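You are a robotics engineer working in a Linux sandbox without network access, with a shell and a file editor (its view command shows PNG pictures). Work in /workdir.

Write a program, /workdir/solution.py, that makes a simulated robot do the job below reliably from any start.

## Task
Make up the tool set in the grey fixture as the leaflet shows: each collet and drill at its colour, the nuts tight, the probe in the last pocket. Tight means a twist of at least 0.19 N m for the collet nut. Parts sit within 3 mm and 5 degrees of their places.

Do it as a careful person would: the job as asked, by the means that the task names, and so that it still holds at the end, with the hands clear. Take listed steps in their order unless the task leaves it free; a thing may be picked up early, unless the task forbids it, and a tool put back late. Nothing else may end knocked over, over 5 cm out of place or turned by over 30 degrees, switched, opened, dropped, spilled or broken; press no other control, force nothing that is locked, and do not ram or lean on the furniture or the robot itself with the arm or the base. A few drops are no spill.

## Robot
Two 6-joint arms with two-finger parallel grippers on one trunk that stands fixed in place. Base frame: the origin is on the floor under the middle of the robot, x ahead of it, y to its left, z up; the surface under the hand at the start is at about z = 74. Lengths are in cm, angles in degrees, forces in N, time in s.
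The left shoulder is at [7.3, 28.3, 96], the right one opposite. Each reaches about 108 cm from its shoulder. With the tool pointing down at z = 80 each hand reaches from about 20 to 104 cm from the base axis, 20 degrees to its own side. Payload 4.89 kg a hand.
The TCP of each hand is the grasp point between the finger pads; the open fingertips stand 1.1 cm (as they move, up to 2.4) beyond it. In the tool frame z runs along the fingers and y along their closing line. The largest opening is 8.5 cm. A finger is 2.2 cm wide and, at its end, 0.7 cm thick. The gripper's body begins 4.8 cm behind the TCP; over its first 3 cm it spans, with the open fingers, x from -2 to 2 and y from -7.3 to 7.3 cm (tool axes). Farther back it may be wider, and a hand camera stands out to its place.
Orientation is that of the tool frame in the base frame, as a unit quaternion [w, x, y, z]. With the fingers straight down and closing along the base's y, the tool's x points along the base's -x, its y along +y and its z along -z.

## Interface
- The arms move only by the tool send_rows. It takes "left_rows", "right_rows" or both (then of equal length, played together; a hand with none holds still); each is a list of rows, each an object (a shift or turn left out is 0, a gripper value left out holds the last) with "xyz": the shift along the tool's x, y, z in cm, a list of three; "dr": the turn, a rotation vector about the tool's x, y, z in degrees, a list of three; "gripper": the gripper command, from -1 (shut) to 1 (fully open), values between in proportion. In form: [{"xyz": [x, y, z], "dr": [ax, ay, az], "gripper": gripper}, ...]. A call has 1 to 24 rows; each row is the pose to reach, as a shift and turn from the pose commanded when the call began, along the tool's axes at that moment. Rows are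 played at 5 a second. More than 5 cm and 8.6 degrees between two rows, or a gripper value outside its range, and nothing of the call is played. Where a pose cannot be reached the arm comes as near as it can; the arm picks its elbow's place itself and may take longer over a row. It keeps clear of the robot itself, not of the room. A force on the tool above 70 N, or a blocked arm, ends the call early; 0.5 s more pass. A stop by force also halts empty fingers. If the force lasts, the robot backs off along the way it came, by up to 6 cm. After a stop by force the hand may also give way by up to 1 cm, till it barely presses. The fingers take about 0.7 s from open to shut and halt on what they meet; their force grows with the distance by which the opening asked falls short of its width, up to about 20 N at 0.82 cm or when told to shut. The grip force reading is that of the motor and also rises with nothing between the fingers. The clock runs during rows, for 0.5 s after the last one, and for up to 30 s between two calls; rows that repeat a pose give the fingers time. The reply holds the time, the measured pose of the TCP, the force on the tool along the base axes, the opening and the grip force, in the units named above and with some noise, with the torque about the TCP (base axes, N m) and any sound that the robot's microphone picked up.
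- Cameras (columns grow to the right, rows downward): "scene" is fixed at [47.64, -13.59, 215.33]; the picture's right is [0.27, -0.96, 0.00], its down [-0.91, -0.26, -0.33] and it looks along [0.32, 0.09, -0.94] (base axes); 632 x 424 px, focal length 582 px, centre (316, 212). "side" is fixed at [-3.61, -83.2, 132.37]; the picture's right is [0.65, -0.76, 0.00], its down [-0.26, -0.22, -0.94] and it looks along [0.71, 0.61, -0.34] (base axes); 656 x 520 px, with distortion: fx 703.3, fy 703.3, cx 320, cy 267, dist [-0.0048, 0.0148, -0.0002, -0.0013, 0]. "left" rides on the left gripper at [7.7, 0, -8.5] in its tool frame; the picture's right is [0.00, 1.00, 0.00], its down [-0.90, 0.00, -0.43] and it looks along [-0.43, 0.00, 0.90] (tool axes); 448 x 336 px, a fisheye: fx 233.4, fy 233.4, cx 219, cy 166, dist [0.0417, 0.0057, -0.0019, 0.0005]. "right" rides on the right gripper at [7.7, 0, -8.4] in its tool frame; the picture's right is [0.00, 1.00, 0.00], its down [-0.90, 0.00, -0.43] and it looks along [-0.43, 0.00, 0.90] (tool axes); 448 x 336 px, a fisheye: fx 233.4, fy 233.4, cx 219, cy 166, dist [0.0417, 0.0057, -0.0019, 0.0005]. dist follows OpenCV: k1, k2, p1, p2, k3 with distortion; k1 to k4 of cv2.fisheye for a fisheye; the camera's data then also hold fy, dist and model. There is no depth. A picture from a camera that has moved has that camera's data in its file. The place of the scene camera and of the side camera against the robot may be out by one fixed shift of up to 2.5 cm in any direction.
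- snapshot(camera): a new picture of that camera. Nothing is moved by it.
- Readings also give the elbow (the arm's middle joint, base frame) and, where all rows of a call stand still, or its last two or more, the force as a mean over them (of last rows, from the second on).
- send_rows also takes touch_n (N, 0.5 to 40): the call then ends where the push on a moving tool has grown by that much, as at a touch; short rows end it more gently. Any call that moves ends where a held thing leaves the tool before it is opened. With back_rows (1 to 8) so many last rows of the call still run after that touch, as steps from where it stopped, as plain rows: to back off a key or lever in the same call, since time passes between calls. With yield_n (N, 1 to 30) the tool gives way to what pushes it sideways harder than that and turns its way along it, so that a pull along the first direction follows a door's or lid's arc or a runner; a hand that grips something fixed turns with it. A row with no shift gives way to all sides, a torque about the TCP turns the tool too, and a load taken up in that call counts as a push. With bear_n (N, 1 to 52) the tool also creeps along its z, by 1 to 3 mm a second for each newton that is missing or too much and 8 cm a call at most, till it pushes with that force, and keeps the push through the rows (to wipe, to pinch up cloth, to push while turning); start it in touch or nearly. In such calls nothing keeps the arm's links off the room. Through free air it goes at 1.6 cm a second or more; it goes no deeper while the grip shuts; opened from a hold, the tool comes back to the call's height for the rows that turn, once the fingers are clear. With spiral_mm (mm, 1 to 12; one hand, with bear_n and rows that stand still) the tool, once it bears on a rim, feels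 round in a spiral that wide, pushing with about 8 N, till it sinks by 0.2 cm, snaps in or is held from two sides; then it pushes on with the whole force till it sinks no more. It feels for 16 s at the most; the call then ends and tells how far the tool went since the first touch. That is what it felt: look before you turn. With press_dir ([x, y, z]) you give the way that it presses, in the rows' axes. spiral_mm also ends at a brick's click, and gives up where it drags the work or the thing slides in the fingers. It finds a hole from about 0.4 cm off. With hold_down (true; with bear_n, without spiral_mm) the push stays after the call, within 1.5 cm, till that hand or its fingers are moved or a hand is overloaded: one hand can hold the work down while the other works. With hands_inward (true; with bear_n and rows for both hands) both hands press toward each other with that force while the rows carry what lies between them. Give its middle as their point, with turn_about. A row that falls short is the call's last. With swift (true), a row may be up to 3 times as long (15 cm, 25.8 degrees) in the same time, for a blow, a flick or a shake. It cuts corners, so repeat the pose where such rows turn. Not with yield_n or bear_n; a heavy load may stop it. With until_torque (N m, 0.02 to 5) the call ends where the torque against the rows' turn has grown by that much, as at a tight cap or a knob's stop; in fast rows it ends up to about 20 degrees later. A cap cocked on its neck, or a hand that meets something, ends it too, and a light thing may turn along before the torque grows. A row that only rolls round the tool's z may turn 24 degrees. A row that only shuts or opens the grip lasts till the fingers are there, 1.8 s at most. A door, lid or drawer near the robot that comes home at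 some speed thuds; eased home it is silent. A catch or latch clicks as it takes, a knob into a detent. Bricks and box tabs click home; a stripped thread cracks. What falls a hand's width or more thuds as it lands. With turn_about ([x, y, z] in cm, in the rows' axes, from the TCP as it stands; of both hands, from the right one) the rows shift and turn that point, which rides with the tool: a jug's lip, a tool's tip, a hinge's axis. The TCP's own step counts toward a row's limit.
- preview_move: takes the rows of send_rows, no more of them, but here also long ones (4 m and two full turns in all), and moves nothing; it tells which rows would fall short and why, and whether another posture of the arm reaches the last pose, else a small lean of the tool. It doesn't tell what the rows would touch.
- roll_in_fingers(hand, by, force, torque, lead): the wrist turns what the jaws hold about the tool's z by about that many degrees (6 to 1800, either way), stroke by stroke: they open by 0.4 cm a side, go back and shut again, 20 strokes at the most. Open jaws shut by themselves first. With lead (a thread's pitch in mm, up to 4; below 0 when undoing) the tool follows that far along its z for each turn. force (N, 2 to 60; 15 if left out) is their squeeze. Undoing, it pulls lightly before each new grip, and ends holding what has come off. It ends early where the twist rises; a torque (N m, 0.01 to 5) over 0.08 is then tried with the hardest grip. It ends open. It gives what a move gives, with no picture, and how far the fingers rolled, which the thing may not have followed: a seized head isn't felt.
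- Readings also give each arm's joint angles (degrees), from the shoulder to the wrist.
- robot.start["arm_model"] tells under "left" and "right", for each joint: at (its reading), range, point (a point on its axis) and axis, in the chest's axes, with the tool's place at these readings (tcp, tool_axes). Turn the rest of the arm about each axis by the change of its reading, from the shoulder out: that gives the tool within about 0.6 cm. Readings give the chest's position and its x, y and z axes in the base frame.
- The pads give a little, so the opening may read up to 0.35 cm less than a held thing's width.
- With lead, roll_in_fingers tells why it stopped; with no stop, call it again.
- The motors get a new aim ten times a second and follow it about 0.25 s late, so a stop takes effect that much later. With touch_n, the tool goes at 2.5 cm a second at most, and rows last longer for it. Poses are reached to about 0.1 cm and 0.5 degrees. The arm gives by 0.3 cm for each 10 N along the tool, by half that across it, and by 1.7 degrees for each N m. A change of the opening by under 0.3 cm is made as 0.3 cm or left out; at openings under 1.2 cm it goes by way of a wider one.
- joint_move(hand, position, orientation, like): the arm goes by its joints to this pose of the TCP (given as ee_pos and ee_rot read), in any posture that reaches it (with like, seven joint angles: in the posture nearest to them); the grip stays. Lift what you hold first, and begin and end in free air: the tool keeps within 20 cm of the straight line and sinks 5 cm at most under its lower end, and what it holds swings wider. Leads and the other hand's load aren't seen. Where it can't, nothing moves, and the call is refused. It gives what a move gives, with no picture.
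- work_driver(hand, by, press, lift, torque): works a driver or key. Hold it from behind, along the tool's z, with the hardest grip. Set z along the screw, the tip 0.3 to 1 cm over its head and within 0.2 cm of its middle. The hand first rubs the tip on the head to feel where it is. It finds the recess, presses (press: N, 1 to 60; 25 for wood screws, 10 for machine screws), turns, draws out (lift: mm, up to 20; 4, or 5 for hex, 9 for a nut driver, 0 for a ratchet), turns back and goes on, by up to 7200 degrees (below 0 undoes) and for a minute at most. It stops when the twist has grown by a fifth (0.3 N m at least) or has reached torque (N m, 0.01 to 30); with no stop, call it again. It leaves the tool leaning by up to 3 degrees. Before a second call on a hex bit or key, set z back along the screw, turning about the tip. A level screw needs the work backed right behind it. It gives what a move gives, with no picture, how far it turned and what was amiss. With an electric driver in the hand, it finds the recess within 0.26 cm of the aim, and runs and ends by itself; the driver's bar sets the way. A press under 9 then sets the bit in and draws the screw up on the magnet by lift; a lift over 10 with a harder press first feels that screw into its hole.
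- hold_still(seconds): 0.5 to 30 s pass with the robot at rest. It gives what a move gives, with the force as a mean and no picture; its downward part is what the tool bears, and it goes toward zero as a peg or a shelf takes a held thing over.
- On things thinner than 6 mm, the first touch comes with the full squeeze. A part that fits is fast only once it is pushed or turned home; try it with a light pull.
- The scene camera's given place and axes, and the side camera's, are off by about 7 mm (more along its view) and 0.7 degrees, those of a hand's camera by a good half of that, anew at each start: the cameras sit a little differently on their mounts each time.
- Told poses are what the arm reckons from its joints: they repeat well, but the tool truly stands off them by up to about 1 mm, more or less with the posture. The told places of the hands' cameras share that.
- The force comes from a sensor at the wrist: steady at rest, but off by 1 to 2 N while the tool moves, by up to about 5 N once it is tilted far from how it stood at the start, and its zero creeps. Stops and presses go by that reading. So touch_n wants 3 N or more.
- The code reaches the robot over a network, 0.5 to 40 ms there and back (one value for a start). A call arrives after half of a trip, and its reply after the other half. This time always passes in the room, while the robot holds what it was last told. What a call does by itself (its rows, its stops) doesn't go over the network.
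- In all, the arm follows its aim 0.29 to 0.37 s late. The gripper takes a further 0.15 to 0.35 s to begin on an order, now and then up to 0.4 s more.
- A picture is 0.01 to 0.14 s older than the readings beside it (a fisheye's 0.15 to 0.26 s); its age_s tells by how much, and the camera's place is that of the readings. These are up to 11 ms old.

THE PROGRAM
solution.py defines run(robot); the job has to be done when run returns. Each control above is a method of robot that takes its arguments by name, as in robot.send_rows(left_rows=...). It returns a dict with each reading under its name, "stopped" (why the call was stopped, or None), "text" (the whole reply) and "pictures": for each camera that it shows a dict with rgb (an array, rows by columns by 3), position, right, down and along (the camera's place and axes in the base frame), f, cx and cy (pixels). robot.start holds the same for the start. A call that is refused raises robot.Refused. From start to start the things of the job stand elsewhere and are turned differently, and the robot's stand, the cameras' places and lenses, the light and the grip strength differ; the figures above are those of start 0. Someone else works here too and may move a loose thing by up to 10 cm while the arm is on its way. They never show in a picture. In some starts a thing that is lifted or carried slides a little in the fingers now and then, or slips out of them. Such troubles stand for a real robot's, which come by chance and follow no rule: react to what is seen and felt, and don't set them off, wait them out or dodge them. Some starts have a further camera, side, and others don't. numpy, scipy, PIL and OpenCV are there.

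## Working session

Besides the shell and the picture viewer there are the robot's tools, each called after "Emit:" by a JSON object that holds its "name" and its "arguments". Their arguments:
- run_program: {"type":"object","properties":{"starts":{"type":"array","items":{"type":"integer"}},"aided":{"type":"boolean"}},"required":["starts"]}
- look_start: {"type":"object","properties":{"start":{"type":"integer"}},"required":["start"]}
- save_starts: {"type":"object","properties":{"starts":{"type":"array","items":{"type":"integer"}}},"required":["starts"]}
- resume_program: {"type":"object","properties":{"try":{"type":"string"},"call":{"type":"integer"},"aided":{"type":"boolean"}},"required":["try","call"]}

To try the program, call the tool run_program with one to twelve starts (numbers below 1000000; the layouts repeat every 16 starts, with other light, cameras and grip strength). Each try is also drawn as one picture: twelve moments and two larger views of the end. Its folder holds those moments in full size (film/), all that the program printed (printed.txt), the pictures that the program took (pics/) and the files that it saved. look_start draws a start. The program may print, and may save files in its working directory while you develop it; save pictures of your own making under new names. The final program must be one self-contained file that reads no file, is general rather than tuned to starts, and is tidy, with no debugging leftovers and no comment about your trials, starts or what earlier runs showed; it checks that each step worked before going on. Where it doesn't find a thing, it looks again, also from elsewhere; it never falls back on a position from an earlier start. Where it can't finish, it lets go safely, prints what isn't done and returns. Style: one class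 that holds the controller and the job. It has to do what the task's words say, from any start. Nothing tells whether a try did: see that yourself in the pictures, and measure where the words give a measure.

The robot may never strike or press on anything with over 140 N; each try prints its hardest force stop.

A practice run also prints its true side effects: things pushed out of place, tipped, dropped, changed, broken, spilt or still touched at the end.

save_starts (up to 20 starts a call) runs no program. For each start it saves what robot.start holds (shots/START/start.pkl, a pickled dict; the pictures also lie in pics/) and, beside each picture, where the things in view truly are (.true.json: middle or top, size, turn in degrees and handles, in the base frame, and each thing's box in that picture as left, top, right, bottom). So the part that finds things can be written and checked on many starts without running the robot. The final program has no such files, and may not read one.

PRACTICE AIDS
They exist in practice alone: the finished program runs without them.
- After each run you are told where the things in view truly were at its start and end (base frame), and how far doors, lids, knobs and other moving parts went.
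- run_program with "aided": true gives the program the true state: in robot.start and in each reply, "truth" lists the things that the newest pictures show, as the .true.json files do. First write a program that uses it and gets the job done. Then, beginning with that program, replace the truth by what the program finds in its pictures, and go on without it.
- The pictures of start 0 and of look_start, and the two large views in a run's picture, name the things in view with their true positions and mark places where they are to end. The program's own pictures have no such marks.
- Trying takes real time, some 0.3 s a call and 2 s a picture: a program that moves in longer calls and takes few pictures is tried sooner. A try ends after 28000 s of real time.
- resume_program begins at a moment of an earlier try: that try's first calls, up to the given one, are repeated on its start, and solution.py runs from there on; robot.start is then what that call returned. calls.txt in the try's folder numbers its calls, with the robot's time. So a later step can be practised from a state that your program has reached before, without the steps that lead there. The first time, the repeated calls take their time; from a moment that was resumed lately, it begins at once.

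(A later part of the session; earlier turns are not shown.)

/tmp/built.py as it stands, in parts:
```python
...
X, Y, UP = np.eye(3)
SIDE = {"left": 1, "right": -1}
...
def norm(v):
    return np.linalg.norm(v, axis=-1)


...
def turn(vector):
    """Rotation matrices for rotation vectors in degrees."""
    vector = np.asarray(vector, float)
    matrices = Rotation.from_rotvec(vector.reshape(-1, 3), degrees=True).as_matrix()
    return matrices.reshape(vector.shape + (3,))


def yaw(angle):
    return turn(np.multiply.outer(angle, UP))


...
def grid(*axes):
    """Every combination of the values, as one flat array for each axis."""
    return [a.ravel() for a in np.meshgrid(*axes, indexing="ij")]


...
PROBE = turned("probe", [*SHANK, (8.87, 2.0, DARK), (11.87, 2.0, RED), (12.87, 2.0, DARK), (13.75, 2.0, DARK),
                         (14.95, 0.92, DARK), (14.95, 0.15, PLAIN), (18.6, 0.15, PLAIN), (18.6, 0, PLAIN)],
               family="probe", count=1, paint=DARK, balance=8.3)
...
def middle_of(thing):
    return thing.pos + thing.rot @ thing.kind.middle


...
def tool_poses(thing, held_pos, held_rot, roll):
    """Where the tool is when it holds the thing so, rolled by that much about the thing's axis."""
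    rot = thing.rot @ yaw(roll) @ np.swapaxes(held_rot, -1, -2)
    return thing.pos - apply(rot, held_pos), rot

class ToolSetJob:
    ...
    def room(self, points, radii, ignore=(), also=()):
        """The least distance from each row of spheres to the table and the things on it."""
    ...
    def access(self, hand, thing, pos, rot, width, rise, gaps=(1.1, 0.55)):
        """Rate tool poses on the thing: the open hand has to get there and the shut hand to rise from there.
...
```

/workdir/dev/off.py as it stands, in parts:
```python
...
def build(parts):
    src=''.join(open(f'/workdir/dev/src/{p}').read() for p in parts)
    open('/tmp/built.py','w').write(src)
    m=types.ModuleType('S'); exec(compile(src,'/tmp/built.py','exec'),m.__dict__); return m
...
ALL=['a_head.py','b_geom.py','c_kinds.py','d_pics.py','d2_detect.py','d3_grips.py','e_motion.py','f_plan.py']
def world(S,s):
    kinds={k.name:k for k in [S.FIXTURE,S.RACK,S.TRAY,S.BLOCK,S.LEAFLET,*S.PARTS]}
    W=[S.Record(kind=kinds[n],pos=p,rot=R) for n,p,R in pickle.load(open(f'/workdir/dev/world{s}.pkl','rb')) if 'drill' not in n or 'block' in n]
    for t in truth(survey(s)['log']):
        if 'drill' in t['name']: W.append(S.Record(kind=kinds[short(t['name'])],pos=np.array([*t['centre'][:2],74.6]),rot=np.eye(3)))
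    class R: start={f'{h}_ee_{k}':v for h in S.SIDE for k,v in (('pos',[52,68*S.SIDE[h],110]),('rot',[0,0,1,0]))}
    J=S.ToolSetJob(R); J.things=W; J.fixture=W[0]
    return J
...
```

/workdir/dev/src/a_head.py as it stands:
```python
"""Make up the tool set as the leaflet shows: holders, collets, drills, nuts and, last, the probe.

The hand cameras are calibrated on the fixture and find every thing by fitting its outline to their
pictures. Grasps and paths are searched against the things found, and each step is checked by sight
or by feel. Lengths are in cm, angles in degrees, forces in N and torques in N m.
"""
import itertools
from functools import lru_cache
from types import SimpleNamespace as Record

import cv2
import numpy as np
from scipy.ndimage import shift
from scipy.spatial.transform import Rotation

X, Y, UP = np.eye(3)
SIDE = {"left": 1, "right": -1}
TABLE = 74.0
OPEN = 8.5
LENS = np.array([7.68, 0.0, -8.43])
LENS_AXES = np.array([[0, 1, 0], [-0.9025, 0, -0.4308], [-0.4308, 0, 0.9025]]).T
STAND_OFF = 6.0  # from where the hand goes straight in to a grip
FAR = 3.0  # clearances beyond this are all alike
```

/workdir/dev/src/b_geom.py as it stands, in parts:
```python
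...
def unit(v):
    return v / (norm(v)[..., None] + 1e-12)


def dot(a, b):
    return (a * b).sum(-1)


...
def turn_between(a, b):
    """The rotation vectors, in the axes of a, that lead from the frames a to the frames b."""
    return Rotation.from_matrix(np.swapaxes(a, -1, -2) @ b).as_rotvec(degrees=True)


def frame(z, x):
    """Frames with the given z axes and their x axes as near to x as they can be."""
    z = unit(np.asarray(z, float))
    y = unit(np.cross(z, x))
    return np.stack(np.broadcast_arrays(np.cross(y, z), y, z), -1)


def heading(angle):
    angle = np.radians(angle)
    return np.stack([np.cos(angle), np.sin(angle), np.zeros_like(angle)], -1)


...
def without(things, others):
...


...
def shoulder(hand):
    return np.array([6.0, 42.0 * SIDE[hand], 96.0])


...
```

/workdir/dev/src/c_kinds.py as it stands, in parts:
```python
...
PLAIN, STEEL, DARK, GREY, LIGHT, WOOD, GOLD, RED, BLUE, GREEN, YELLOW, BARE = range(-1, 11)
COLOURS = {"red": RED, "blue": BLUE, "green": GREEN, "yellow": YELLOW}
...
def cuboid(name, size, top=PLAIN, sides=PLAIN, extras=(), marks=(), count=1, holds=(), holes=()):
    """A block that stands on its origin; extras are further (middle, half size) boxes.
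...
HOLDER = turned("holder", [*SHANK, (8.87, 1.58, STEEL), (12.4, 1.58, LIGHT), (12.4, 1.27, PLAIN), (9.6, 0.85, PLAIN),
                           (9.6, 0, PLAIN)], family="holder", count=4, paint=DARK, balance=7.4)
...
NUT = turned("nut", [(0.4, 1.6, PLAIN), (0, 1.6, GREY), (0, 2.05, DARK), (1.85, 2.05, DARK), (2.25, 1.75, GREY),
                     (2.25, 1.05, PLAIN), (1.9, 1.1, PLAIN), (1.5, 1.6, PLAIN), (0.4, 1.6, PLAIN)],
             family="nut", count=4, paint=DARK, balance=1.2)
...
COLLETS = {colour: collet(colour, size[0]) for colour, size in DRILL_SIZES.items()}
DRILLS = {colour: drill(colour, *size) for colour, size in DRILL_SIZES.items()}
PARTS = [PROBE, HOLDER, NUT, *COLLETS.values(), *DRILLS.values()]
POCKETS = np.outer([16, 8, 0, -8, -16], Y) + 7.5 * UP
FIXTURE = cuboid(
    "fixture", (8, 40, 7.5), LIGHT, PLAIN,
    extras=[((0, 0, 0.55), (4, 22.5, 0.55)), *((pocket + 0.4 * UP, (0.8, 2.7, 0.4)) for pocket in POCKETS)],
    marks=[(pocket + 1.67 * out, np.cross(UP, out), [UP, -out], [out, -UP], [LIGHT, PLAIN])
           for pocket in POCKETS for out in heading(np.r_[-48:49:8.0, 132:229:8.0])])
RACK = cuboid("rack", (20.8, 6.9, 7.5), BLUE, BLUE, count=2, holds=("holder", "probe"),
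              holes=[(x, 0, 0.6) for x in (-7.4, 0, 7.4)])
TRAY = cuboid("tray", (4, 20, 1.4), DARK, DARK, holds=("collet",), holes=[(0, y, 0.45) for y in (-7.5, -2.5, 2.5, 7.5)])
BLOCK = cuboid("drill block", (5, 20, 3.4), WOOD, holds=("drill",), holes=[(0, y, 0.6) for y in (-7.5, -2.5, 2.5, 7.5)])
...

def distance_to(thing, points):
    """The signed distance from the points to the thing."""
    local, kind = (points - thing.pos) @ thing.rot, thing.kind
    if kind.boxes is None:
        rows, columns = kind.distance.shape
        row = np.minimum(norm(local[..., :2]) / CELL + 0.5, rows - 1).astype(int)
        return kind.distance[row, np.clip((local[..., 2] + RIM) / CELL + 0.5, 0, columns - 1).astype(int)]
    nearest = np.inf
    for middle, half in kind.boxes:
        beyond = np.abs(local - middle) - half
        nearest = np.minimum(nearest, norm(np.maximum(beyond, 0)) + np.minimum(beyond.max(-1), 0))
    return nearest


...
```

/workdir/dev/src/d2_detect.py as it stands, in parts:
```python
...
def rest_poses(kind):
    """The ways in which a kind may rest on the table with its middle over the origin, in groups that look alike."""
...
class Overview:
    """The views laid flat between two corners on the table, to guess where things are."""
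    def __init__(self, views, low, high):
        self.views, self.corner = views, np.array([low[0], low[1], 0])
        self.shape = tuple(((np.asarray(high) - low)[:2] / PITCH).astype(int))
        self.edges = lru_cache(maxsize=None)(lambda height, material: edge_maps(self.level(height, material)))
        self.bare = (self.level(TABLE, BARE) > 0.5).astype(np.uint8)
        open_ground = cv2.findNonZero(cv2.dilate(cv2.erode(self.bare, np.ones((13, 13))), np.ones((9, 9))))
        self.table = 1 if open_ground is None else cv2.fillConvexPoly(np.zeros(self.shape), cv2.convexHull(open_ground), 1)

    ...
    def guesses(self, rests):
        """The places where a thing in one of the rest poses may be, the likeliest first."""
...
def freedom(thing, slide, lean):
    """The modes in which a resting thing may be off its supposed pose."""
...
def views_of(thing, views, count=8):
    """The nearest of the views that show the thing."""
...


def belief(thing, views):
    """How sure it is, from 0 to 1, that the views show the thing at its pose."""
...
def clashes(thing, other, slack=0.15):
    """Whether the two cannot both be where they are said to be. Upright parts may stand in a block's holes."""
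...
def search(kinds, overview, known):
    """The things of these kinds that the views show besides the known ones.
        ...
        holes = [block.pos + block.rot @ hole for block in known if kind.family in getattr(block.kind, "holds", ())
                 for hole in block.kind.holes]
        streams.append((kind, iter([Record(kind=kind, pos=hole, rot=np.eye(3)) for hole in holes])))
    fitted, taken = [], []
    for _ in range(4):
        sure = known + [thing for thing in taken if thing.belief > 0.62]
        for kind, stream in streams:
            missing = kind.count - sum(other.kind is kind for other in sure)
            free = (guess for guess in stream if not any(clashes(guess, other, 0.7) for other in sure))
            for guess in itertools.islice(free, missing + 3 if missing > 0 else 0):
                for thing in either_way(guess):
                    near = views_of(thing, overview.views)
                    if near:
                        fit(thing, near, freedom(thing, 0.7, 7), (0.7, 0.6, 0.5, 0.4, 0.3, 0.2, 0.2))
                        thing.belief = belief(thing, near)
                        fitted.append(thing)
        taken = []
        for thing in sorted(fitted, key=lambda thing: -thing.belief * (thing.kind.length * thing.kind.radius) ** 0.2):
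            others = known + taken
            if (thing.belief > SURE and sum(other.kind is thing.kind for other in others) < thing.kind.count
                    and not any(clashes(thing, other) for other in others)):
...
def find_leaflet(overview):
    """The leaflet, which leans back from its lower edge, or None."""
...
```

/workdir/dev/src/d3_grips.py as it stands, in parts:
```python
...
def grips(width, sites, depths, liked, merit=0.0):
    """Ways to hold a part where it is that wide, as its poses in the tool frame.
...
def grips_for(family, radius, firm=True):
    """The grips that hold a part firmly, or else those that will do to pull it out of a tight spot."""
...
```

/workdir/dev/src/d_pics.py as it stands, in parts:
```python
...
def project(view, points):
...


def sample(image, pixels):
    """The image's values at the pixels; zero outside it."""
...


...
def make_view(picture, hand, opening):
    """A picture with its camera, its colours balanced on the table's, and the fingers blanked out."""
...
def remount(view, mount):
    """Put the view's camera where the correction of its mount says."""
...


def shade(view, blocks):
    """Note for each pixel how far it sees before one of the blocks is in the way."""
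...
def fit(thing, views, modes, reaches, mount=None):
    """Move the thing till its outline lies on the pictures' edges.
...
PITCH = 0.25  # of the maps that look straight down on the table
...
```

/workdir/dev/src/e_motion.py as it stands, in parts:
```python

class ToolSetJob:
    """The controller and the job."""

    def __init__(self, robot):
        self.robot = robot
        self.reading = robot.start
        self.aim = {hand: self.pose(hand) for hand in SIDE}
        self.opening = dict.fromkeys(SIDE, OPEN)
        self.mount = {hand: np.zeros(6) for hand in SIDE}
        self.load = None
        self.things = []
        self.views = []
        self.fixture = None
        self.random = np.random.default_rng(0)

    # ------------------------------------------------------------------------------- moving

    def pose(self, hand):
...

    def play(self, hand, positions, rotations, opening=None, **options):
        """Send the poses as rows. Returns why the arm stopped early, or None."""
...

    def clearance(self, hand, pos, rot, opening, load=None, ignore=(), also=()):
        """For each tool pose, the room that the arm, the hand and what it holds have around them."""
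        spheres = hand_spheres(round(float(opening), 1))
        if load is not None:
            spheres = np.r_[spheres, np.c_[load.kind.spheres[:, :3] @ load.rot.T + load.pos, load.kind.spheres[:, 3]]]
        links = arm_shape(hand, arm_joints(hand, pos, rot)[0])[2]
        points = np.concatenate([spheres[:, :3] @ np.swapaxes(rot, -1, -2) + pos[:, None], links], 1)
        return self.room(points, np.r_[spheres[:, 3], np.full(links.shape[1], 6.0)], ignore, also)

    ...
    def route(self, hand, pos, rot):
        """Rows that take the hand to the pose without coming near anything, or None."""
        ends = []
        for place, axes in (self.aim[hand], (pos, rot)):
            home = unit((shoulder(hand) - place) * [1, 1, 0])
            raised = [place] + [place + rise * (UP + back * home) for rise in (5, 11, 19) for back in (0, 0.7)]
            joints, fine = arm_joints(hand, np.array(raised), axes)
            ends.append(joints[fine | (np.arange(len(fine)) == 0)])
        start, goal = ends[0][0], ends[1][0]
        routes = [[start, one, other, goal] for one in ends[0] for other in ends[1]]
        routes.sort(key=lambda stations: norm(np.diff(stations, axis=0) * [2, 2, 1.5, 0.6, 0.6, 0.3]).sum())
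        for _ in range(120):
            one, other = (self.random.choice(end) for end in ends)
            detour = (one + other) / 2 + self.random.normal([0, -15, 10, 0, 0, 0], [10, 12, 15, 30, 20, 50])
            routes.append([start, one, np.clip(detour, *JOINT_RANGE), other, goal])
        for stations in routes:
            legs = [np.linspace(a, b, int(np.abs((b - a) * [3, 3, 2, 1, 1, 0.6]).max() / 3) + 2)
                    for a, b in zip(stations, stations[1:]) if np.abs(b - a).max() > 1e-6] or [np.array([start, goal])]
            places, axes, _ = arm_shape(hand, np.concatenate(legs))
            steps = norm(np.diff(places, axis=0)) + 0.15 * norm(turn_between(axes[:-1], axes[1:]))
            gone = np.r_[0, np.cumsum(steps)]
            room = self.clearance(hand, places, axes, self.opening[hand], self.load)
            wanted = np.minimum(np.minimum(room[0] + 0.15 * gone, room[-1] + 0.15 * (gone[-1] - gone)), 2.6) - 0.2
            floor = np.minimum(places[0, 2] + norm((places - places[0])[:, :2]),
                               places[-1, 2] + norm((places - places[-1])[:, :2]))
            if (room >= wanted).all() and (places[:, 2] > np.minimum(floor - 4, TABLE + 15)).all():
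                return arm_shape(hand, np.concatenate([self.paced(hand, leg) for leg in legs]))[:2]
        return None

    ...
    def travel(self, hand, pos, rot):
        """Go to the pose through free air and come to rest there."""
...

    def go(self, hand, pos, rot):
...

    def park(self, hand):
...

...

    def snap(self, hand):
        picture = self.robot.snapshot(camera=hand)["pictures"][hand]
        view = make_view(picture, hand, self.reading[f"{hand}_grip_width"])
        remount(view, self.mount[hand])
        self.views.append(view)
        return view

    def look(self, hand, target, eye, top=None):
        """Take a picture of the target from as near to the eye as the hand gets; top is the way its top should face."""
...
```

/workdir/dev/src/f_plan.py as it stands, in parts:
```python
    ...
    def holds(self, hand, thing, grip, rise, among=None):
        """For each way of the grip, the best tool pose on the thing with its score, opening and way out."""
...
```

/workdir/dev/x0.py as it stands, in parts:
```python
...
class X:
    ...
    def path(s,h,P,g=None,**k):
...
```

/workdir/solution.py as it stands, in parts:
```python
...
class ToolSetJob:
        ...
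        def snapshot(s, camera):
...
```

```bash
cd /workdir; cat > /tmp/t5.py <<'EOF'
import sys; sys.path.insert(0,'/workdir/dev')
from off import *
S=build(ALL); globals().update(vars(S))
L=[(1,96,28),(3,103,-19),(3,84,-54),(4,101,21)]
def f(x): return ' -- ' if x<-5 else f'{x:4.1f}'
def G(w,sites,depths):
    site,depth,pitch=grid(sites,depths,np.r_[-160:-19:5.,20:161:5.]); rot=turn(np.outer(180-pitch,Y))
    return Record(width=w,rot=rot,pos=np.outer(depth,UP)-site[:,None]*rot[:,:,2],pitch=pitch,site=site,depth=depth)
for s,x,y in L[int(sys.argv[1])::2]:
    J=world(S,s); t=min(J.things,key=lambda t:norm(middle_of(t)[:2]-[x,y])); print(s,t.kind.name,t.pos,t.rot[:,2])
    if t.kind is PROBE: J.things=[u for u in J.things if u is t or u.kind.boxes is not None]
    head=G(4.0, [10.2, 11.5, 12.8], [1.3,1.8]) if t.kind is PROBE else G(3.16, [10.4, 11.5,12.2], [1.3,1.9])
    for g,site in [(G(4.6,[8.2,7.6],[1.3,1.8]),7.9),(head,11),(G(2.35,[3.4],[1.5,2.1]),3.4),(G(2.0,[1.8],[1.7,2.2]),1.8),(G(1.1,[0.3],[1.8,2.3]),.4)]:
        o=f'   {site}: '
        for sk in (-55,-40,-25,-12,0,12,25,40,55):
            c=t.pos+site*t.rot[:,2]; Rz=yaw(float(sk)); v=Record(kind=t.kind,rot=Rz@t.rot,pos=c+Rz@(t.pos-c))
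            hit=J.room((t.kind.spheres[:,:3]@v.rot.T+v.pos+.3*UP)[None],0,[t])[0]<-.1
            b=(-9,0,0)
            for h in SIDE:
                i,roll=grid(np.arange(len(g.pos)),np.arange(0,360,5.)); pos,rot=tool_poses(v,g.pos[i],g.rot[i],roll)
                a=np.radians(abs(sk)); sc=J.access(h,t,pos,rot,min(7.5,g.width/np.cos(a)+2.2*np.tan(a)),1.,gaps=(.8,.4))[0]; k=sc.argmax()
                b=max(b,(sc[k],g.pitch[i[k]],np.degrees(np.arcsin(rot[k,2,1]))))
            o+=f' {sk}{"!" if hit else ""}:'+(f'{b[0]:.1f}/{b[1]:.0f}/{b[2]:.0f}' if b[0]>-5 else '-')
        print(o,flush=True)
EOF
export OMP_NUM_THREADS=1 OPENBLAS_NUM_THREADS=1; (python3 /tmp/t5.py 0 > /tmp/o1 2>&1 & python3 /tmp/t5.py 1 > /tmp/o2 2>&1; wait); cat /tmp/o1 /tmp/o2 | cut -c1-250
```

```text
1 holder [102.3   26.43  74.55] [-0.95  0.2   0.23]
   7.9:  -55!:1.1/90/20 -40!:1.1/-80/-5 -25!:- -12!:- 0:- 12:- 25:- 40:- 55!:-
   11:  -55!:1.2/-85/-34 -40!:- -25!:- -12!:- 0:- 12!:- 25!:- 40!:- 55!:-
   3.4:  -55!:- -40!:- -25!:0.9/-60/9 -12!:0.9/65/-9 0:0.6/70/-9 12:- 25:- 40!:- 55!:-
   1.8:  -55!:- -40!:- -25!:0.3/-60/9 -12!:0.7/-60/5 0:0.5/-60/9 12:0.5/65/-9 25!:0.6/-70/9 40!:- 55!:-
   0.4:  -55!:- -40!:- -25!:- -12!:- 0:- 12:0.2/65/-5 25!:0.2/-65/5 40!:- 55!:-
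3 probe [ 92.84 -53.71  74.97] [-0.98 -0.03  0.18]
   7.9:  -55!:- -40!:- -25!:- -12:- 0:- 12!:- 25!:- 40!:- 55!:-
   11:  -55!:1.1/-25/-29 -40!:- -25!:- -12!:- 0:- 12!:- 25!:- 40!:- 55!:1.1/-80/35
   3.4:  -55!:- -40!:- -25!:- -12:- 0:0.6/-75/30 12!:- 25!:- 40!:- 55!:-
   1.8:  -55!:- -40!:- -25!:- -12!:- 0:- 12!:- 25!:- 40!:- 55!:-
   0.4:  -55!:- -40!:- -25!:- -12!:- 0:- 12!:- 25!:- 40!:- 55!:-
3 holder [ 99.41 -24.14  76.14] [ 0.6   0.8  -0.01]
   7.9:  -55!:0.8/115/-10 -40!:- -25!:- -12!:- 0:- 12:- 25:- 40:- 55:-
   11:  -55!:- -40!:- -25!:0.7/125/-0 -12!:- 0:- 12:- 25:- 40:- 55:-
   3.4:  -55!:- -40!:- -25!:- -12!:- 0:- 12:- 25:- 40:- 55!:-
   1.8:  -55!:- -40!:- -25!:- -12:- 0:- 12:- 25:- 40!:- 55!:-
   0.4:  -55!:- -40!:- -25:- -12:- 0:- 12:- 25!:- 40!:- 55!:-
4 holder [100.51  14.84  76.21] [ 0.12  0.99 -0.03]
   7.9:  -55!:1.0/-105/-20 -40!:1.0/-105/-10 -25!:- -12!:- 0:- 12:- 25:- 40:- 55:-
   11:  -55!:0.8/120/10 -40!:1.3/110/15 -25!:1.3/105/15 -12!:1.2/-90/-20 0:1.3/-90/-20 12:1.3/-80/-15 25:1.1/-70/-10 40:0.6/80/5 55:-
   3.4:  -55!:- -40!:- -25!:- -12:- 0:- 12!:- 25!:- 40!:- 55!:-
   1.8:  -55:- -40:- -25:- -12:- 0:- 12!:- 25!:- 40!:- 55!:-
   0.4:  -55:- -40:- -25:- -12:- 0:- 12!:- 25!:- 40!:- 55!:-
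```

```bash
cd /workdir; df -h . | tail -1; du -sh runs; ls runs | tail -3; ls runs/013_start31 runs/013_start31/pics | head -20; cat runs/013_start31/calls.txt | head -5; grep -n "until_torque\|touch" runs/00*/printed.txt | head -8 | cut -c1-300
```

```text
/dev/vda        252G  2.1G   80G   3% /
610M	runs
012_start29
013_start30
013_start31
runs/013_start31:
calls.txt
film
film.png
log.pkl
out.txt
pics
printed.txt
solution.py

runs/013_start31/pics:
000_left.json
000_left.png
000_right.json
000_right.png
000_scene.json
000_scene.png
000_side.json
000_side.png
004_left.json
1 4.5 s send_rows
2 7.6 s send_rows
3 7.6 s snapshot
4 9.9 s send_rows
5 10.0 s snapshot
```

```bash
cd /workdir; python3 - <<'EOF'
p='dev/src/e_motion.py'; s=open(p).read()
s=s.replace('''

class ToolSetJob:''','''

# -------------------------------------------------------------------------------------- job

# Heights of a part's foot above the table: at its place, where it is let go, and from where it is lowered.
HEIGHTS = {"holder": (0.8, 1.6, 9.5), "probe": (0.8, 1.6, 9.5), "collet": (10.75, 11.85, 14.7),
           "drill": (9.6, 9.6, 15.3), "nut": (12.2, 12.5, 21.0)}
THREAD = 0.15  # pitch
TIGHT = 0.24  # the twist to be felt at a nut, which leaves a margin over the 0.19 asked

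# Views of the left half of the table, as (eye, target, heading of the picture's top) from the fixture.
SURVEY = [((-24, 8, 30), (-6, 6, 2), 180), ((-20, 26, 33), (-14, 26, 0), 180), ((-20, 46, 34), (-12, 46, 0), 180),
          ((-6, 28, 32), (0, 14, 4), 120), ((2, 42, 34), (6, 42, 0), 60), ((1, 24, 34), (4, 22, 0), 30),
          ((3, 8, 34), (4, 6, 4), 30), ((-14, 6, 33), (-14, 6, 0), 30)]


class Trouble(Exception):
    """A step did not go as it should."""


def need(condition, complaint):
    if not condition:
        raise Trouble(complaint)


class ToolSetJob:''')
s=s.replace("        self.load = None\n","        self.load = dict.fromkeys(SIDE)\n")
s=s.replace("        self.fixture = None\n","        self.fixture = None\n        self.stations = []\n        self.overview = None\n")
s=s.replace("self.opening[hand], self.load)","self.opening[hand], self.load[hand])")
s=s.replace('''    def clearance(''','''    def glide(self, hand, pos, rot=None, step=1.5, **options):
        """Move in a straight line and come to rest. Returns why the arm stopped early, or None."""
        start, axes = self.aim[hand]
        spin = np.zeros(3) if rot is None else turn_between(axes, rot)
        count = int(max(norm(pos - start) / step, norm(spin) / 8)) + 1
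        shares = np.r_[np.arange(1, count + 1) / count, 1, 1][:, None]
        return self.play(hand, start + shares * (pos - start), axes @ turn(shares * spin), **options)

    def set_grip(self, hand, opening):
        """Open or shut the fingers. Returns the opening that they reach."""
        self.play(hand, *(part[None] for part in self.aim[hand]), opening=opening)
        self.opening[hand] = self.reading[f"{hand}_grip_width"]
        return self.opening[hand]

    def clearance(''')
s=s.replace("def snap(self, hand):\n","def snap(self, hand):\n")
s=s.replace("        remount(view, self.mount[hand])\n        self.views.append(view)\n","        remount(view, self.mount[hand])\n        shade(view, self.blocks())\n")
s=s.replace('''    def snap(self, hand):''','''    def blocks(self):
        return [thing for thing in self.things if thing.kind.boxes is not None and thing.kind.paint != PLAIN]

    def snap(self, hand):''')
s+='''
    def look_around(self, hand, target, bearings, elevation, distance=17.0):
        """Views of the target from the bearings, which count from the side of the hand's shoulder."""
        home = np.degrees(np.arctan2(*(shoulder(hand) - target)[1::-1]))
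        ways = heading(home + np.array(bearings, float))
        slope = np.radians(elevation)
        views = [self.look(hand, target, target + distance * (np.cos(slope) * way + np.sin(slope) * UP), -way * np.sign(elevation - 50))
                 for way in ways]
        return [view for view in views if view is not None]

    def sweep(self, around, scatter):
        """Views of the whole table, taken from above all that may stand on it."""
        self.clear_hands()
        known, views = self.things, []
        self.things = [unseen(around + 5 * X, (80, 200, 20.5)), unseen(around + 30 * X, (40, 200, 26))]
        try:
            for hand, side in SIDE.items():
                self.set_grip(hand, OPEN)
                for eye, target, top in SURVEY:
                    eye = np.add(eye, [*self.random.uniform(-scatter, scatter, 2), 0])
                    views.append(self.look(hand, around + np.multiply(target, [1, side, 1]), around + eye * [1, side, 1],
                                           heading(side * (top + self.random.normal(0, 8 * scatter)))))
        finally:
            self.things = known
        return [view for view in views if view is not None]

    def clear_hands(self):
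        for hand in sorted(SIDE, key=lambda hand: -self.aim[hand][0][0]):
            self.park(hand)

    def find_fixture(self, scatter):
        """Find the fixture, calibrate the hand cameras on it and read which pocket is for which colour."""
        self.things = [unseen(np.array([120, 0, TABLE]), (130, 300, 20.5))]
        self.clear_hands()
        scene = make_view(self.robot.snapshot(camera="scene")["pictures"]["scene"], None, OPEN)
        rough = next(Overview([scene], [60, -70], [125, 70]).guesses(rest_poses(FIXTURE)[0]), None)
        need(rough, "the scene camera doesn't show the fixture")
        views = self.sweep(rough.pos, scatter)
        guess = next(Overview(views, rough.pos - [15, 35, 0], rough.pos + [15, 35, 0]).guesses(rest_poses(FIXTURE)[0]), None)
        need(guess, "the hand cameras don't show the fixture")
        fits = [Record(**vars(guess)) for _ in SIDE]
        for hand, fixture in zip(SIDE, fits):
            own = [view for view in views if view.hand == hand]
            need(len(own) > 3, "too few views of the fixture")
            fit(fixture, own, freedom(fixture, 1, 2), (1.5, 1, 0.7, 0.5, 0.3, 0.2, 0.2, 0.2), self.mount[hand])
        fixture = Record(kind=FIXTURE, pos=(fits[0].pos + fits[1].pos) / 2, rot=frame(UP, fits[0].rot[:, 0] + fits[1].rot[:, 0]))
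        need(belief(fixture, views) > 0.65, "the fixture doesn't look as it should")
        pockets = POCKETS @ fixture.rot.T + fixture.pos
        labels = pockets[:, None] + np.array([(x, y, 0) for x in (-3.4, 3.4) for y in (-1, 0, 1)]) @ fixture.rot.T
        shown = np.sum([[np.clip(sample(view.maps[paint], project(view, labels)), 0, 1).sum(1) for paint in COLOURS.values()]
                        for view in views], axis=0)
        order = max(itertools.permutations(range(5)), key=lambda order: shown[range(4), order[:4]].sum())
        self.stations = [Record(name=name, pos=pockets[index] - 7.5 * UP, parts=[])
                         for name, index in zip([*COLOURS, "last"], order)]
        self.fixture, self.views = fixture, views

    def loose(self, kind):
        return without([thing for thing in self.things if thing.kind is kind],
                       [part for station in self.stations for part in station.parts])

    def take_stock(self):
        """List anew what the views show on the table, and look at the drills from the side."""
        low, high = self.fixture.pos - [38, 70, 0], self.fixture.pos + [30, 70, 0]
        overview = Overview(self.views, low, high)
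        self.things = [self.fixture, *(part for station in self.stations for part in station.parts)]
        self.things += search([RACK, TRAY, BLOCK], overview, self.things)
        self.things.append(find_leaflet(overview) or unseen(self.fixture.pos + 31 * X, (40, 60, 28)))
        for view in self.views:
            shade(view, self.blocks())
        self.overview = Overview(self.views, low, high)
        self.things += search([kind for kind in PARTS if kind.family != "drill"], self.overview, self.things)
        known = list(self.things)
        for block in self.loose(BLOCK):
            self.things.append(unseen(block.pos, (2, 17, 11.2), block.rot))
            hand = "left" if block.pos[1] > 0 else "right"
            self.overview.near = self.look_around(hand, block.pos + 5 * UP, (-35, 0, 35), 42, 21)
        self.things = known + search(DRILLS.values(), self.overview, known)
        for thing in without(self.things, [part for station in self.stations for part in station.parts]):
            if thing.kind.boxes is None:
                self.set_down(thing)

    def survey(self):
        """Find every thing. While some are missing, add views from other places."""
        for scatter in (0, 7, 9):
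            fresh = self.fixture is None
            if fresh:
                self.find_fixture(scatter + 3 * self.random.random() * bool(self.things))
            else:
                self.views = self.views * (scatter > 0) + self.sweep(self.fixture.pos, scatter)
            self.take_stock()
            if all(sum(thing.kind is kind for thing in self.things) == kind.count for kind in [*PARTS, RACK, TRAY, BLOCK]):
                return

    def set_down(self, thing):
        """Correct a part's height and lean by what it must be resting on."""
        kind = thing.kind
        if abs(thing.rot[2, 2]) > 0.96 and kind.length < 5:
            thing.pos, thing.rot = middle_of(thing), frame(np.sign(thing.rot[2, 2]) * UP, X)
            thing.pos = thing.pos - thing.rot @ kind.middle
        floors = [TABLE]
        for block in self.blocks():
            if distance_to(block, middle_of(thing) * [1, 1, 0] + (TABLE + 0.5) * UP) < 0:
                floors = [TABLE + block.kind.length, *(TABLE + hole[2] for hole in block.kind.holes)]
        drops = (kind.spheres[:, :3] @ thing.rot[2] + thing.pos[2]).min() - np.array(floors)
        if np.abs(drops).min() < 0.5:
            thing.pos = thing.pos - drops[np.abs(drops).argmin()] * UP

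    def refind(self, thing, views, turning=True):
        """Fit a resting part to fresh views. It has to be about where it was."""
        before, turns = middle_of(thing), [4 * UP] if abs(thing.rot[2, 2]) < 0.7 else [X, Y] * (thing.kind.length > 5)
        modes = [[0.3, 0, 0, 0, 0, 0], [0, 0.3, 0, 0, 0, 0], *([0, 0, 0, *axis] for axis in turns * turning)]
        need(views, f"no view of the {thing.kind.name}")
        fit(thing, views, modes, (0.5, 0.3, 0.2, 0.12, 0.12))
        need(belief(thing, views) > 0.3 and norm(middle_of(thing) - before) < 0.7, f"the {thing.kind.name} isn't where it was")
'''
open(p,'w').write(s)

p='dev/src/d2_detect.py'; s=open(p).read()
s=s.replace("self.views, self.corner = views, np.array([low[0], low[1], 0])","self.views, self.near, self.corner = views, [], np.array([low[0], low[1], 0])")
s=s.replace("self.shape = tuple(((np.asarray(high) - low)[:2] / PITCH).astype(int))","self.shape = tuple((np.subtract(high, low)[:2] / PITCH).astype(int))")
s=s.replace("near = views_of(thing, overview.views)\n","near = overview.near if overview.near and thing.rot[2, 2] > 0.9 else views_of(thing, overview.views)\n")
s=s.replace("free = (guess for guess in stream if not any(clashes(guess, other, 0.7) for other in sure))\n            for guess in itertools.islice(free, missing + 3 if missing > 0 else 0):",
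"free = (guess for guess in stream if not any(clashes(guess, other, 0.7) for other in sure))\n            for guess in itertools.islice(free, missing + 3 if missing > 0 else 0):")
open(p,'w').write(s)
p='dev/src/c_kinds.py'; s=open(p).read()
s=s.replace('''def distance_to(thing, points):''','''def unseen(pos, size, rot=np.eye(3)):
    """A space that the arms keep out of because nothing is known of it."""
    return Record(kind=cuboid("unseen space", size), pos=pos, rot=rot)


def distance_to(thing, points):''')
open(p,'w').write(s)
EOF
cat >> dev/src/f_plan.py <<'EOF'

    def lift_for(self, thing):
        """How far a part has to rise to come free."""
        tops = [block.pos[2] + block.kind.length for block in self.blocks() if distance_to(block, thing.pos + 0.2 * UP) < 0]
        return max([2.0, *(top - thing.pos[2] + 1.0 for top in tops)])

    def transfer(self, thing, goal, rise, hands=SIDE):
        """The best way to take the part and to put it at the goal in the same grip, or None."""
        plans = []
        for hand, grip in itertools.product(hands, grips_for(thing.kind.family, thing.kind.radius)):
            take = self.holds(hand, thing, grip, self.lift_for(thing))
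            give = self.holds(hand, goal, grip, rise, np.isfinite(take.score))
            score = take.score + give.score + grip.merit - 0.002 * norm(thing.pos - shoulder(hand))
            best = score.argmax()
            if np.isfinite(score[best]):
                plans.append(Record(hand=hand, thing=thing, width=grip.width, **{key: column[best] for key, column in vars(take).items()}))
                plans[-1].score = score[best]
        return max(plans, key=lambda plan: plan.score, default=None)

    def stroke_for(self, thing, grip):
        """The longest clockwise turn that a hand can give an upright part: the hand, its poses and its way out."""
        rolls, strokes = np.arange(360, 0, -7.5), []
        index, roll = grid(np.flatnonzero(np.abs(grip.pitch) < 56), rolls)
        pos, rot = tool_poses(thing, grip.pos[index], grip.rot[index], roll)
        for hand in SIDE:
            score, _, way = self.access(hand, thing, pos, rot, grip.width, 0.5, gaps=(0.6,))
            for first in np.flatnonzero(score > 0.6):
                line = first - first % len(rolls) + (first + np.arange(21)) % len(rolls)
                line = line[:np.argmin(np.r_[score[line] > 0.6, False])]
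                rating = 0.1 * len(line) + score[line].mean() + grip.merit[index[first]]
                strokes.append((rating, Record(hand=hand, pos=pos[line], rot=rot[line], way=way[line])))
        need(strokes, f"no room to turn the {thing.kind.name}")
        return max(strokes, key=lambda stroke: stroke[0])[1]
EOF
cat > dev/src/g_job.py <<'EOF'

    # ----------------------------------------------------------------------------- handling

    def inspect(self, hand, thing):
        """Look closely at a part with the hand that is to work on it."""
        self.set_grip(hand, OPEN)
        side_on = thing.kind.family == "drill" and thing.rot[2, 2] > 0.7
        target = thing.pos + thing.rot[:, 2] * (thing.kind.length / 2 if thing.kind.length < 11 else 7.9)
        views = self.look_around(hand, target, (-45, 45), 40 if side_on else 62)
        self.refind(thing, views, turning=any(thing is other for other in self.loose(thing.kind)))
        return views

    def pick(self, plan, views):
        """Grip a part as planned, after a last look to see that it is still there."""
        hand, thing = plan.hand, plan.thing
        self.set_grip(hand, plan.opening)
        need(self.travel(hand, plan.pos + STAND_OFF * plan.way, plan.rot), f"no way to the {thing.kind.name}")
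        view, pos, rot = self.snap(hand), thing.pos, thing.rot
        self.refind(Record(**vars(thing)), [view])
        self.refind(thing, [*views, view])
        change = thing.rot @ rot.T
        pos, rot = thing.pos + change @ (plan.pos - pos), change @ plan.rot
        self.glide(hand, pos + (STAND_OFF - 1) * plan.way, rot)
        self.way_out = plan.way
        need(not self.glide(hand, pos, step=0.5, touch_n=6), f"the fingers met something at the {thing.kind.name}")
        width = self.set_grip(hand, 0)
        need(plan.width - 0.55 < width < plan.width + 0.3 and width > 0.15, f"the fingers missed the {thing.kind.name}")
        pos, rot = self.pose(hand)
        axis = unit(thing.rot[:, 2] @ rot * [1, 0, 1])
        self.load[hand] = Record(kind=thing.kind, pos=(thing.pos - pos) @ rot * [1, 0, 1], rot=frame(axis, np.cross(Y, axis)), width=width)
        self.things = without(self.things, [thing])

    def held(self, hand):
        """The part in the hand, where it is now."""
        (pos, rot), load = self.pose(hand), self.load[hand]
        return Record(kind=load.kind, pos=pos + rot @ load.pos, rot=rot @ load.rot)

    def check_load(self, hand):
        """See and feel whether the part is still in the hand, and whether it has slid or turned there."""
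        load = self.load[hand]
        need(self.reading[f"{hand}_grip_width"] > 0.5 * load.width, f"the {load.kind.name} slipped out")
        view, (pos, rot) = self.snap(hand), self.pose(hand)
        options = [self.held(hand), self.held(hand)]
        fit(options[1], [view], [[*0.4 * rot[:, 0], 0, 0, 0], [*0.4 * rot[:, 2], 0, 0, 0], [0, 0, 0, *5 * rot[:, 1]]],
            (0.8, 0.6, 0.4, 0.3, 0.2, 0.12))
        if belief(options[1], [view]) > belief(options[0], [view]) + 0.15:
            load.pos, load.rot = (options[1].pos - pos) @ rot, rot.T @ options[1].rot

    def carry(self, hand, goal, rise):
        """Bring the held part over the goal. Returns the plan for putting it there."""
        load = self.load[hand]
        for _ in range(2):
            grip = Record(pos=load.pos[None], rot=load.rot[None], width=load.width)
            give = Record(**{key: column[0] for key, column in vars(self.holds(hand, goal, grip, rise)).items()})
            need(np.isfinite(give.score), f"the {load.kind.name} can't be put down as it is held")
            need(self.travel(hand, give.pos + rise * UP, give.rot), f"no way with the {load.kind.name}")
            before = load.pos
            self.check_load(hand)
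            if load.pos is before:
                break
        return give

    def release(self, hand, give):
        """Let go and draw back. Returns the part where it was let go."""
        thing = self.held(hand)
        self.set_grip(hand, give.opening)
        self.load[hand] = None
        self.things.append(thing)
        self.way_out = None
        self.glide(hand, self.aim[hand][0] + STAND_OFF * give.way)
        return thing

    def stage(self, things, goal, rise):
        """Lay one of the parts down on a free spot from where it can go to the goal."""
        takes = []
        for thing, hand in itertools.product(things, SIDE):
            for grip in grips_for(thing.kind.family, thing.kind.radius):
                take = self.holds(hand, thing, grip, self.lift_for(thing))
                rating = take.score + 0.3 * grip.merit - 0.004 * np.abs(np.abs(grip.pitch) - 90)
                takes.append((rating.max(), thing, hand))
        rating, thing, hand = max(takes, key=lambda take: take[0])
        need(np.isfinite(rating), f"no grip on the {thing.kind.name}")
        views = self.inspect(hand, thing)
        for spot in self.free_spots(thing, goal):
            plan = self.transfer(thing, spot, 3.0, [hand])
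            if plan and self.transfer(spot, goal, rise):
                self.pick(plan, views)
                self.glide(hand, self.aim[hand][0] + self.lift_for(thing) * UP)
                give = self.carry(hand, spot, 3.0)
                self.glide(hand, give.pos - 0.2 * UP, step=0.4, touch_n=4)
                self.set_down(self.release(hand, give))
                return
        raise Trouble(f"no spot to lay the {thing.kind.name} down")

    def free_spots(self, thing, goal):
        """Poses lying on the bare table with room around them, the handiest first."""
        kind, overview = thing.kind, self.overview
        x, y, angle = grid(np.arange(-30, 12, 3.0), np.arange(-66, 67, 3.0), np.arange(0, 360, 20.0))
        middles = self.fixture.pos + np.c_[x, y, np.full(len(x), kind.radius)]
        axes = heading(angle)
        line = middles[:, None] + np.linspace(-0.5, 0.5, 5)[:, None] * kind.length * axes[:, None]
        cells = np.clip((line - overview.corner)[..., :2] / PITCH, 0, np.array(overview.shape) - 1).astype(int)
        inland = cv2.distanceTransform(np.pad(overview.table[1:-1, 1:-1], 1).astype(np.uint8), cv2.DIST_L2, 3) * PITCH
        lifted = line + 2 * FAR * UP
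        room = np.min([np.minimum(distance_to(other, line), distance_to(other, lifted)).min(1)
                       for other in without(self.things, [thing])], axis=0)
        home = np.where(middles[:, 1:2] > goal.pos[1], shoulder("left"), shoulder("right")) - middles
        cost = (0.02 * norm(middles - middle_of(thing)) + 0.02 * norm(middles - goal.pos) + 0.03 * np.abs(norm(home) - 80)
                - dot(axes, unit(home)) - 0.35 * np.minimum(room - kind.radius, 5))
        fine = np.flatnonzero((inland[cells[..., 0], cells[..., 1]].min(1) > 6) & (room > kind.radius + 2))
        cost = cost[fine] + 0.1 * self.random.random(len(fine))
        for _ in range(min(25, len(fine))):
            best = fine[cost.argmin()]
            cost += 0.6 * (norm(middles[fine] - middles[best]) < 7) + 9 * (fine == best)
            rot = frame(axes[best], UP)
            yield Record(kind=kind, rot=rot, pos=middles[best] - rot @ kind.middle)

    # -------------------------------------------------------------------------------- steps

    def bring(self, station, kind):
        """Put a part of the kind at its station."""
        _, loose, high = HEIGHTS[kind.family]
        goal, rise = Record(kind=kind, pos=station.pos + loose * UP, rot=np.eye(3)), high - loose
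        for _ in range(6):
            need(self.loose(kind), f"no {kind.name} is to be seen")
            plans = [plan for thing in self.loose(kind) if (plan := self.transfer(thing, goal, rise))]
            if not plans:
                self.stage(self.loose(kind), goal, rise)
                continue
            plan = max(plans, key=lambda plan: plan.score)
            if kind.family in ("drill", "nut"):
                self.centre(plan.hand, station)
                goal.pos = station.pos + loose * UP
            views = self.inspect(plan.hand, plan.thing)
            plan = self.transfer(plan.thing, goal, rise, [plan.hand])
            if plan:
                break
        need(plan, f"no way to bring the {kind.name}")
        hand = plan.hand
        self.pick(plan, views)
        self.glide(hand, self.aim[hand][0] + self.lift_for(plan.thing) * UP)
        give = self.carry(hand, goal, rise)
        self.glide(hand, give.pos, step=0.4, touch_n=4 if kind.length < 11 else 7)
        short = self.pose(hand)[0][2] - give.pos[2]
        if short > 0.8:
            self.glide(hand, give.pos + rise * UP)
            raise Trouble(f"the {kind.name} didn't go in")
        part = self.release(hand, give)
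        part.pos, part.rot = station.pos + (loose + short) * UP, np.eye(3)
        station.parts.append(part)
        return part, hand

    def centre(self, hand, station):
        """Measure where the station's axis is for this hand, by its collet."""
        collet = station.parts[1]
        self.inspect(hand, collet)
        for thing in [station, *station.parts]:
            thing.pos = np.r_[collet.pos[:2], thing.pos[2]]

    def height_of(self, hand, part):
        """Measure how far a part at a station stands above its place."""
        views = [self.snap(hand)]
        seat = TABLE + HEIGHTS[part.kind.family][0]
        options = [Record(kind=part.kind, pos=np.r_[part.pos[:2], seat + above], rot=np.eye(3)) for above in (0, 0.7)]
        for option in options:
            fit(option, views, [[0.04, 0, 0, 0, 0, 0], [0, 0.04, 0, 0, 0, 0], [0, 0, 0.5, 0, 0, 0]], (0.4, 0.3, 0.2, 0.12))
        best = max(options, key=lambda option: belief(option, views))
        part.pos = np.r_[part.pos[:2], best.pos[2]]
        return best.pos[2] - seat, belief(best, views)

    def twist_felt(self, hand, part):
        """The torque on the hand about the part's axis."""
        self.reading = self.robot.hold_still(seconds=0.6)
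        lever = (self.pose(hand)[0] - part.pos) / 100
        return self.reading[f"{hand}_torque"][2] + np.cross(lever, self.reading[f"{hand}_wrist_force"])[2]

    def screw(self, part, grip, angle, limit, lead=0.0):
        """Turn a part clockwise in strokes, bearing down on it, till it resists or has gone through the angle.

        Returns the hand, how far it turned and the twist felt at the end.
        """
        stroke = self.stroke_for(part, grip)
        hand, gone, twist, wide = stroke.hand, 0.0, 0.0, grip.width + 1.2
        self.set_grip(hand, wide)
        need(self.travel(hand, stroke.pos[0] + STAND_OFF * stroke.way[0], stroke.rot[0]), f"no way to the {part.kind.name}")
        self.way_out = stroke.way[0]
        need(not self.glide(hand, stroke.pos[0], step=0.5, touch_n=6), f"the fingers met something at the {part.kind.name}")
        for _ in range(60):
            zero = self.twist_felt(hand, part)
            need(abs(self.set_grip(hand, 0) - grip.width) < 0.5, f"the fingers missed the {part.kind.name}")
            sunk = np.minimum(lead * (gone + 7.5 * np.arange(len(stroke.pos))) / 360, 0.5)
            pos = stroke.pos - (0.12 + sunk[:, None]) * UP
            self.play(hand, pos, stroke.rot, until_torque=limit)
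            last = int(norm(turn_between(stroke.rot, self.pose(hand)[1])).argmin())
            twist = self.twist_felt(hand, part) - zero
            if twist > 0.6 * limit and lead:
                more = slice(last, last + 4)
                self.play(hand, pos[more], stroke.rot[more])
                last, twist = min(last + 3, len(pos) - 1), self.twist_felt(hand, part) - zero
            gone += 7.5 * last
            self.set_grip(hand, wide)
            if gone >= angle or twist > (TIGHT if lead else limit):
                break
            self.play(hand, stroke.pos[last::-1] - sunk[last] * UP, stroke.rot[last::-1])
        self.glide(hand, self.aim[hand][0] + STAND_OFF * stroke.way[last])
        self.way_out = None
        return hand, gone, twist

    def fill(self, station, kind):
        """One step of the leaflet at one station, checked by sight."""
        part, hand = self.bring(station, kind)
        if kind.family in ("holder", "probe"):
            for _ in range(3):
                if self.height_of(hand, part)[0] < 0.28:
                    break
                grip = grips(3.16, [10.6], [1.3], 35) if kind is HOLDER else grips(4.0, [11.2], [1.3], 35)
                hand, _, _ = self.screw(part, grip, 190, 0.13)
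        elif kind is NUT:
            hand, _, twist = self.screw(part, grips(4.15, [1.3], [1.6], 35), 2000, 0.14, THREAD)
            need(twist > TIGHT, "the nut doesn't come tight")
        above, sure = self.height_of(hand, part)
        part.pos = station.pos + HEIGHTS[kind.family][0] * UP

    def run(self):
        self.survey()
        tools, last = self.stations[:4], self.stations[4]
        steps = [(station, HOLDER) for station in tools] + [(station, COLLETS[station.name]) for station in tools]
        steps += [(station, DRILLS[station.name]) for station in tools] + [(station, NUT) for station in tools]
        for station, kind in steps + [(last, PROBE)]:
            self.fill(station, kind)
        self.clear_hands()


def run(robot):
    ToolSetJob(robot).run()
EOF
cat > dev/src/z_dev.py <<'EOF'


def run(robot):
    import sys, pickle, time, traceback, functools
    out = open("out.txt", "w", buffering=1)
    sys.stdout = out
    np.set_printoptions(precision=2, suppress=True, linewidth=200)
    log, state = [], Record(depth=0, truth=[], calls=0)

    class Spy:
        start = robot.start
        def __getattr__(s, name):
            def call(**args):
                r = getattr(robot, name)(**args)
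                state.calls += 1
                if r.get("truth"): state.truth = r["truth"]
                entry = dict(n=state.calls, name=name, args={k: v for k, v in args.items() if "rows" not in k},
                             read={k: v for k, v in r.items() if k not in ("pictures", "truth")})
                if name == "snapshot":
                    pic = dict(r["pictures"][args["camera"]]); pic["rgb"] = cv2.imencode(".png", np.asarray(pic["rgb"]))[1]
                    pack = lambda t: t and (t.kind.name, t.pos, t.rot)
                    entry.update(pic=pic, truth=r.get("truth"), read={k: v for k, v in job.reading.items() if k not in ("pictures", "truth")},
                                 by=[f.name for f in traceback.extract_stack()[:-1] if f.name not in ("traced",)][-6:],
                                 mount={h: m.copy() for h, m in job.mount.items()}, things=[pack(t) for t in job.things],
                                 load={h: pack(t) for h, t in job.load.items()})
                log.append(entry)
                if r.get("stopped"): print("  " * state.depth + f"#{state.calls} stopped: {r['stopped']}")
                return r
            return call

    def true_of(t):
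        name = lambda n: n.replace('collet holder','holder').replace('setting ','').replace('collet nut','nut').replace('-topped','').replace('-banded','')
        c = [q for q in state.truth if name(q["name"]) == t.kind.name]
        if not c: return ""
        q = min(c, key=lambda q: norm(middle_of(t) - q["centre"]))
        return f" err{middle_of(t) - q['centre']}t{q.get('tilt', 0)}"

    def show(v):
        if isinstance(v, Record):
            if hasattr(v, "kind"): return f"{v.kind.name}{middle_of(v)}t{np.degrees(np.arccos(np.clip(v.rot[2, 2], -1, 1))):.0f}" + true_of(v)
            if hasattr(v, "parts"): return v.name
            if hasattr(v, "thing"): return f"plan({v.hand} {show(v.thing)} z{v.rot[:, 2]} cam{v.rot[2, 0]:.1f} w{v.width} o{v.opening:.1f} s{v.score:.2f})"
            if hasattr(v, "way") and hasattr(v, "hand"): return f"stroke({v.hand} {len(v.pos)} z{v.rot[0][:, 2]} cam{v.rot[0][2, 0]:.1f})"
            return getattr(v, "name", "_")
        if isinstance(v, (list, tuple)): return "[" + ",".join(show(x) for x in v[:5]) + "]"
        return f"{v:.2f}" if isinstance(v, (float, np.floating)) else str(v)

    def trace(name, before):
        plain = getattr(ToolSetJob, name)
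        def traced(self, *a, **k):
            if before: print("  " * state.depth + f"#{state.calls} t{self.reading.get('t', 0):.0f} {name} " + " ".join(show(x) for x in a))
            state.depth += before
            try: r = plain(self, *a, **k)
            except Trouble as e:
                if not hasattr(e, "told"): print("  " * state.depth + f"#{state.calls} TROUBLE in {name}: {e}"); e.told = 1
                raise
            finally: state.depth -= before
            if name == "refind": print("  " * state.depth + f"refind {show(a[0])} b{belief(a[0], a[1]):.2f} n{len(a[1])}")
            elif name == "check_load": print("  " * state.depth + f"load {show(self.held(a[0]))} w{self.reading[a[0] + '_grip_width']}")
            elif name == "take_stock": print("\n".join("    " + show(t) + f" b{getattr(t, 'belief', 0):.2f}" for t in self.things))
            elif r is not None and name not in ("inspect", "carry"): print("  " * state.depth + f"-> {name} {show(r)}" + (" " + show(a[1]) if name == "height_of" else ""))
            return r
        setattr(ToolSetJob, name, traced)

    for name in "survey fill stage pick screw recover drag insert".split():
        if hasattr(ToolSetJob, name): trace(name, 1)
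    for name in "take_stock refind check_load release height_of twist_felt stroke_for inspect carry bring".split():
        if hasattr(ToolSetJob, name): trace(name, 0)
    job = ToolSetJob(Spy())
    t0 = time.time()
    try:
        job.run()
    except BaseException:
        traceback.print_exc(file=out)
    print(f"END calls {state.calls} sim {job.reading.get('t')} real {time.time() - t0:.0f} cpu {time.process_time():.0f}")
    pickle.dump(log, open("log.pkl", "wb"))
EOF
cat > dev/mk.sh <<'EOF'
#!/bin/bash
cd /workdir/dev/src
cat a_head.py b_geom.py c_kinds.py d_pics.py d2_detect.py d3_grips.py e_motion.py f_plan.py g_job.py $@ > /workdir/solution.py
python3 -m py_compile /workdir/solution.py && wc -l /workdir/solution.py
EOF
chmod +x dev/mk.sh; dev/mk.sh z_dev.py
```

```text
1361 /workdir/solution.py
```

Emit:
{"name": "run_program", "arguments": {"starts": [5], "aided": true}}

```text
start 5: the program ran to its end; ended at 7 s after 3 calls; force stops 0; side effects: none; picture: runs/014_start5/film.png
truly, at the start (base frame, cm): collet holder middle [64.8, 28.9, 76.2], turned -73.0 degrees; red-topped collet middle [82.0, 13.0, 75.7], turned 36.0 degrees; red-banded drill middle [78.1, -9.1, 79.0], turned -91.0 degrees; collet holder middle [84.8, 42.6, 76.2], turned -20.0 degrees; blue-topped collet middle [83.8, 27.6, 75.7], turned -83.0 degrees; blue-banded drill middle [77.8, -19.1, 79.2], turned -91.0 degrees; collet holder middle [68.7, 44.6, 76.2], turned 148.0 degrees; green-topped collet middle [77.2, 1.5, 75.1], turned -7.0 degrees; green-banded drill middle [78.2, -4.1, 79.5], turned -91.0 degrees; collet holder middle [75.7, -44.8, 76.2], turned -177.0 degrees; yellow-topped collet middle [71.7, 22.8, 75.7], turned -3.0 degrees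; yellow-banded drill middle [78.0, -14.1, 79.7], turned -91.0 degrees; setting probe middle [103.7, -32.7, 76.1], turned 52.0 degrees; collet nut middle [70.1, 12.3, 75.1], turned -112.0 degrees; collet nut middle [66.4, 4.5, 75.1], turned -39.0 degrees; collet nut middle [66.7, -3.0, 75.1], turned -70.0 degrees
truly, at the end (base frame, cm): collet holder middle [64.8, 28.9, 76.2], turned -73.0 degrees; red-topped collet middle [82.0, 13.0, 75.7], turned 36.0 degrees; red-banded drill middle [78.1, -9.1, 79.0], turned -91.0 degrees; collet holder middle [84.8, 42.6, 76.2], turned -20.0 degrees; blue-topped collet middle [83.8, 27.6, 75.7], turned -83.0 degrees; blue-banded drill middle [77.8, -19.1, 79.2], turned -91.0 degrees; collet holder middle [68.7, 44.6, 76.2], turned 148.0 degrees; green-topped collet middle [77.2, 1.5, 75.1], turned -7.0 degrees; green-banded drill middle [78.2, -4.1, 79.5], turned -91.0 degrees; collet holder middle [75.7, -44.8, 76.2], turned -177.0 degrees; yellow-topped collet middle [71.7, 22.8, 75.7], turned -3.0 degrees; yellow-banded drill middle [78.0, -14.1, 79.7], turned -91.0 degrees; setting probe middle [103.7, -32.7, 76.1], turned 52.0 degrees; collet nut middle [70.1, 12.3, 75.1], turned -112.0 degrees; collet nut middle [66.4, 4.5, 75.1], turned -39.0 degrees; collet nut middle [66.7, -3.0, 75.1], turned -70.0 degrees
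```

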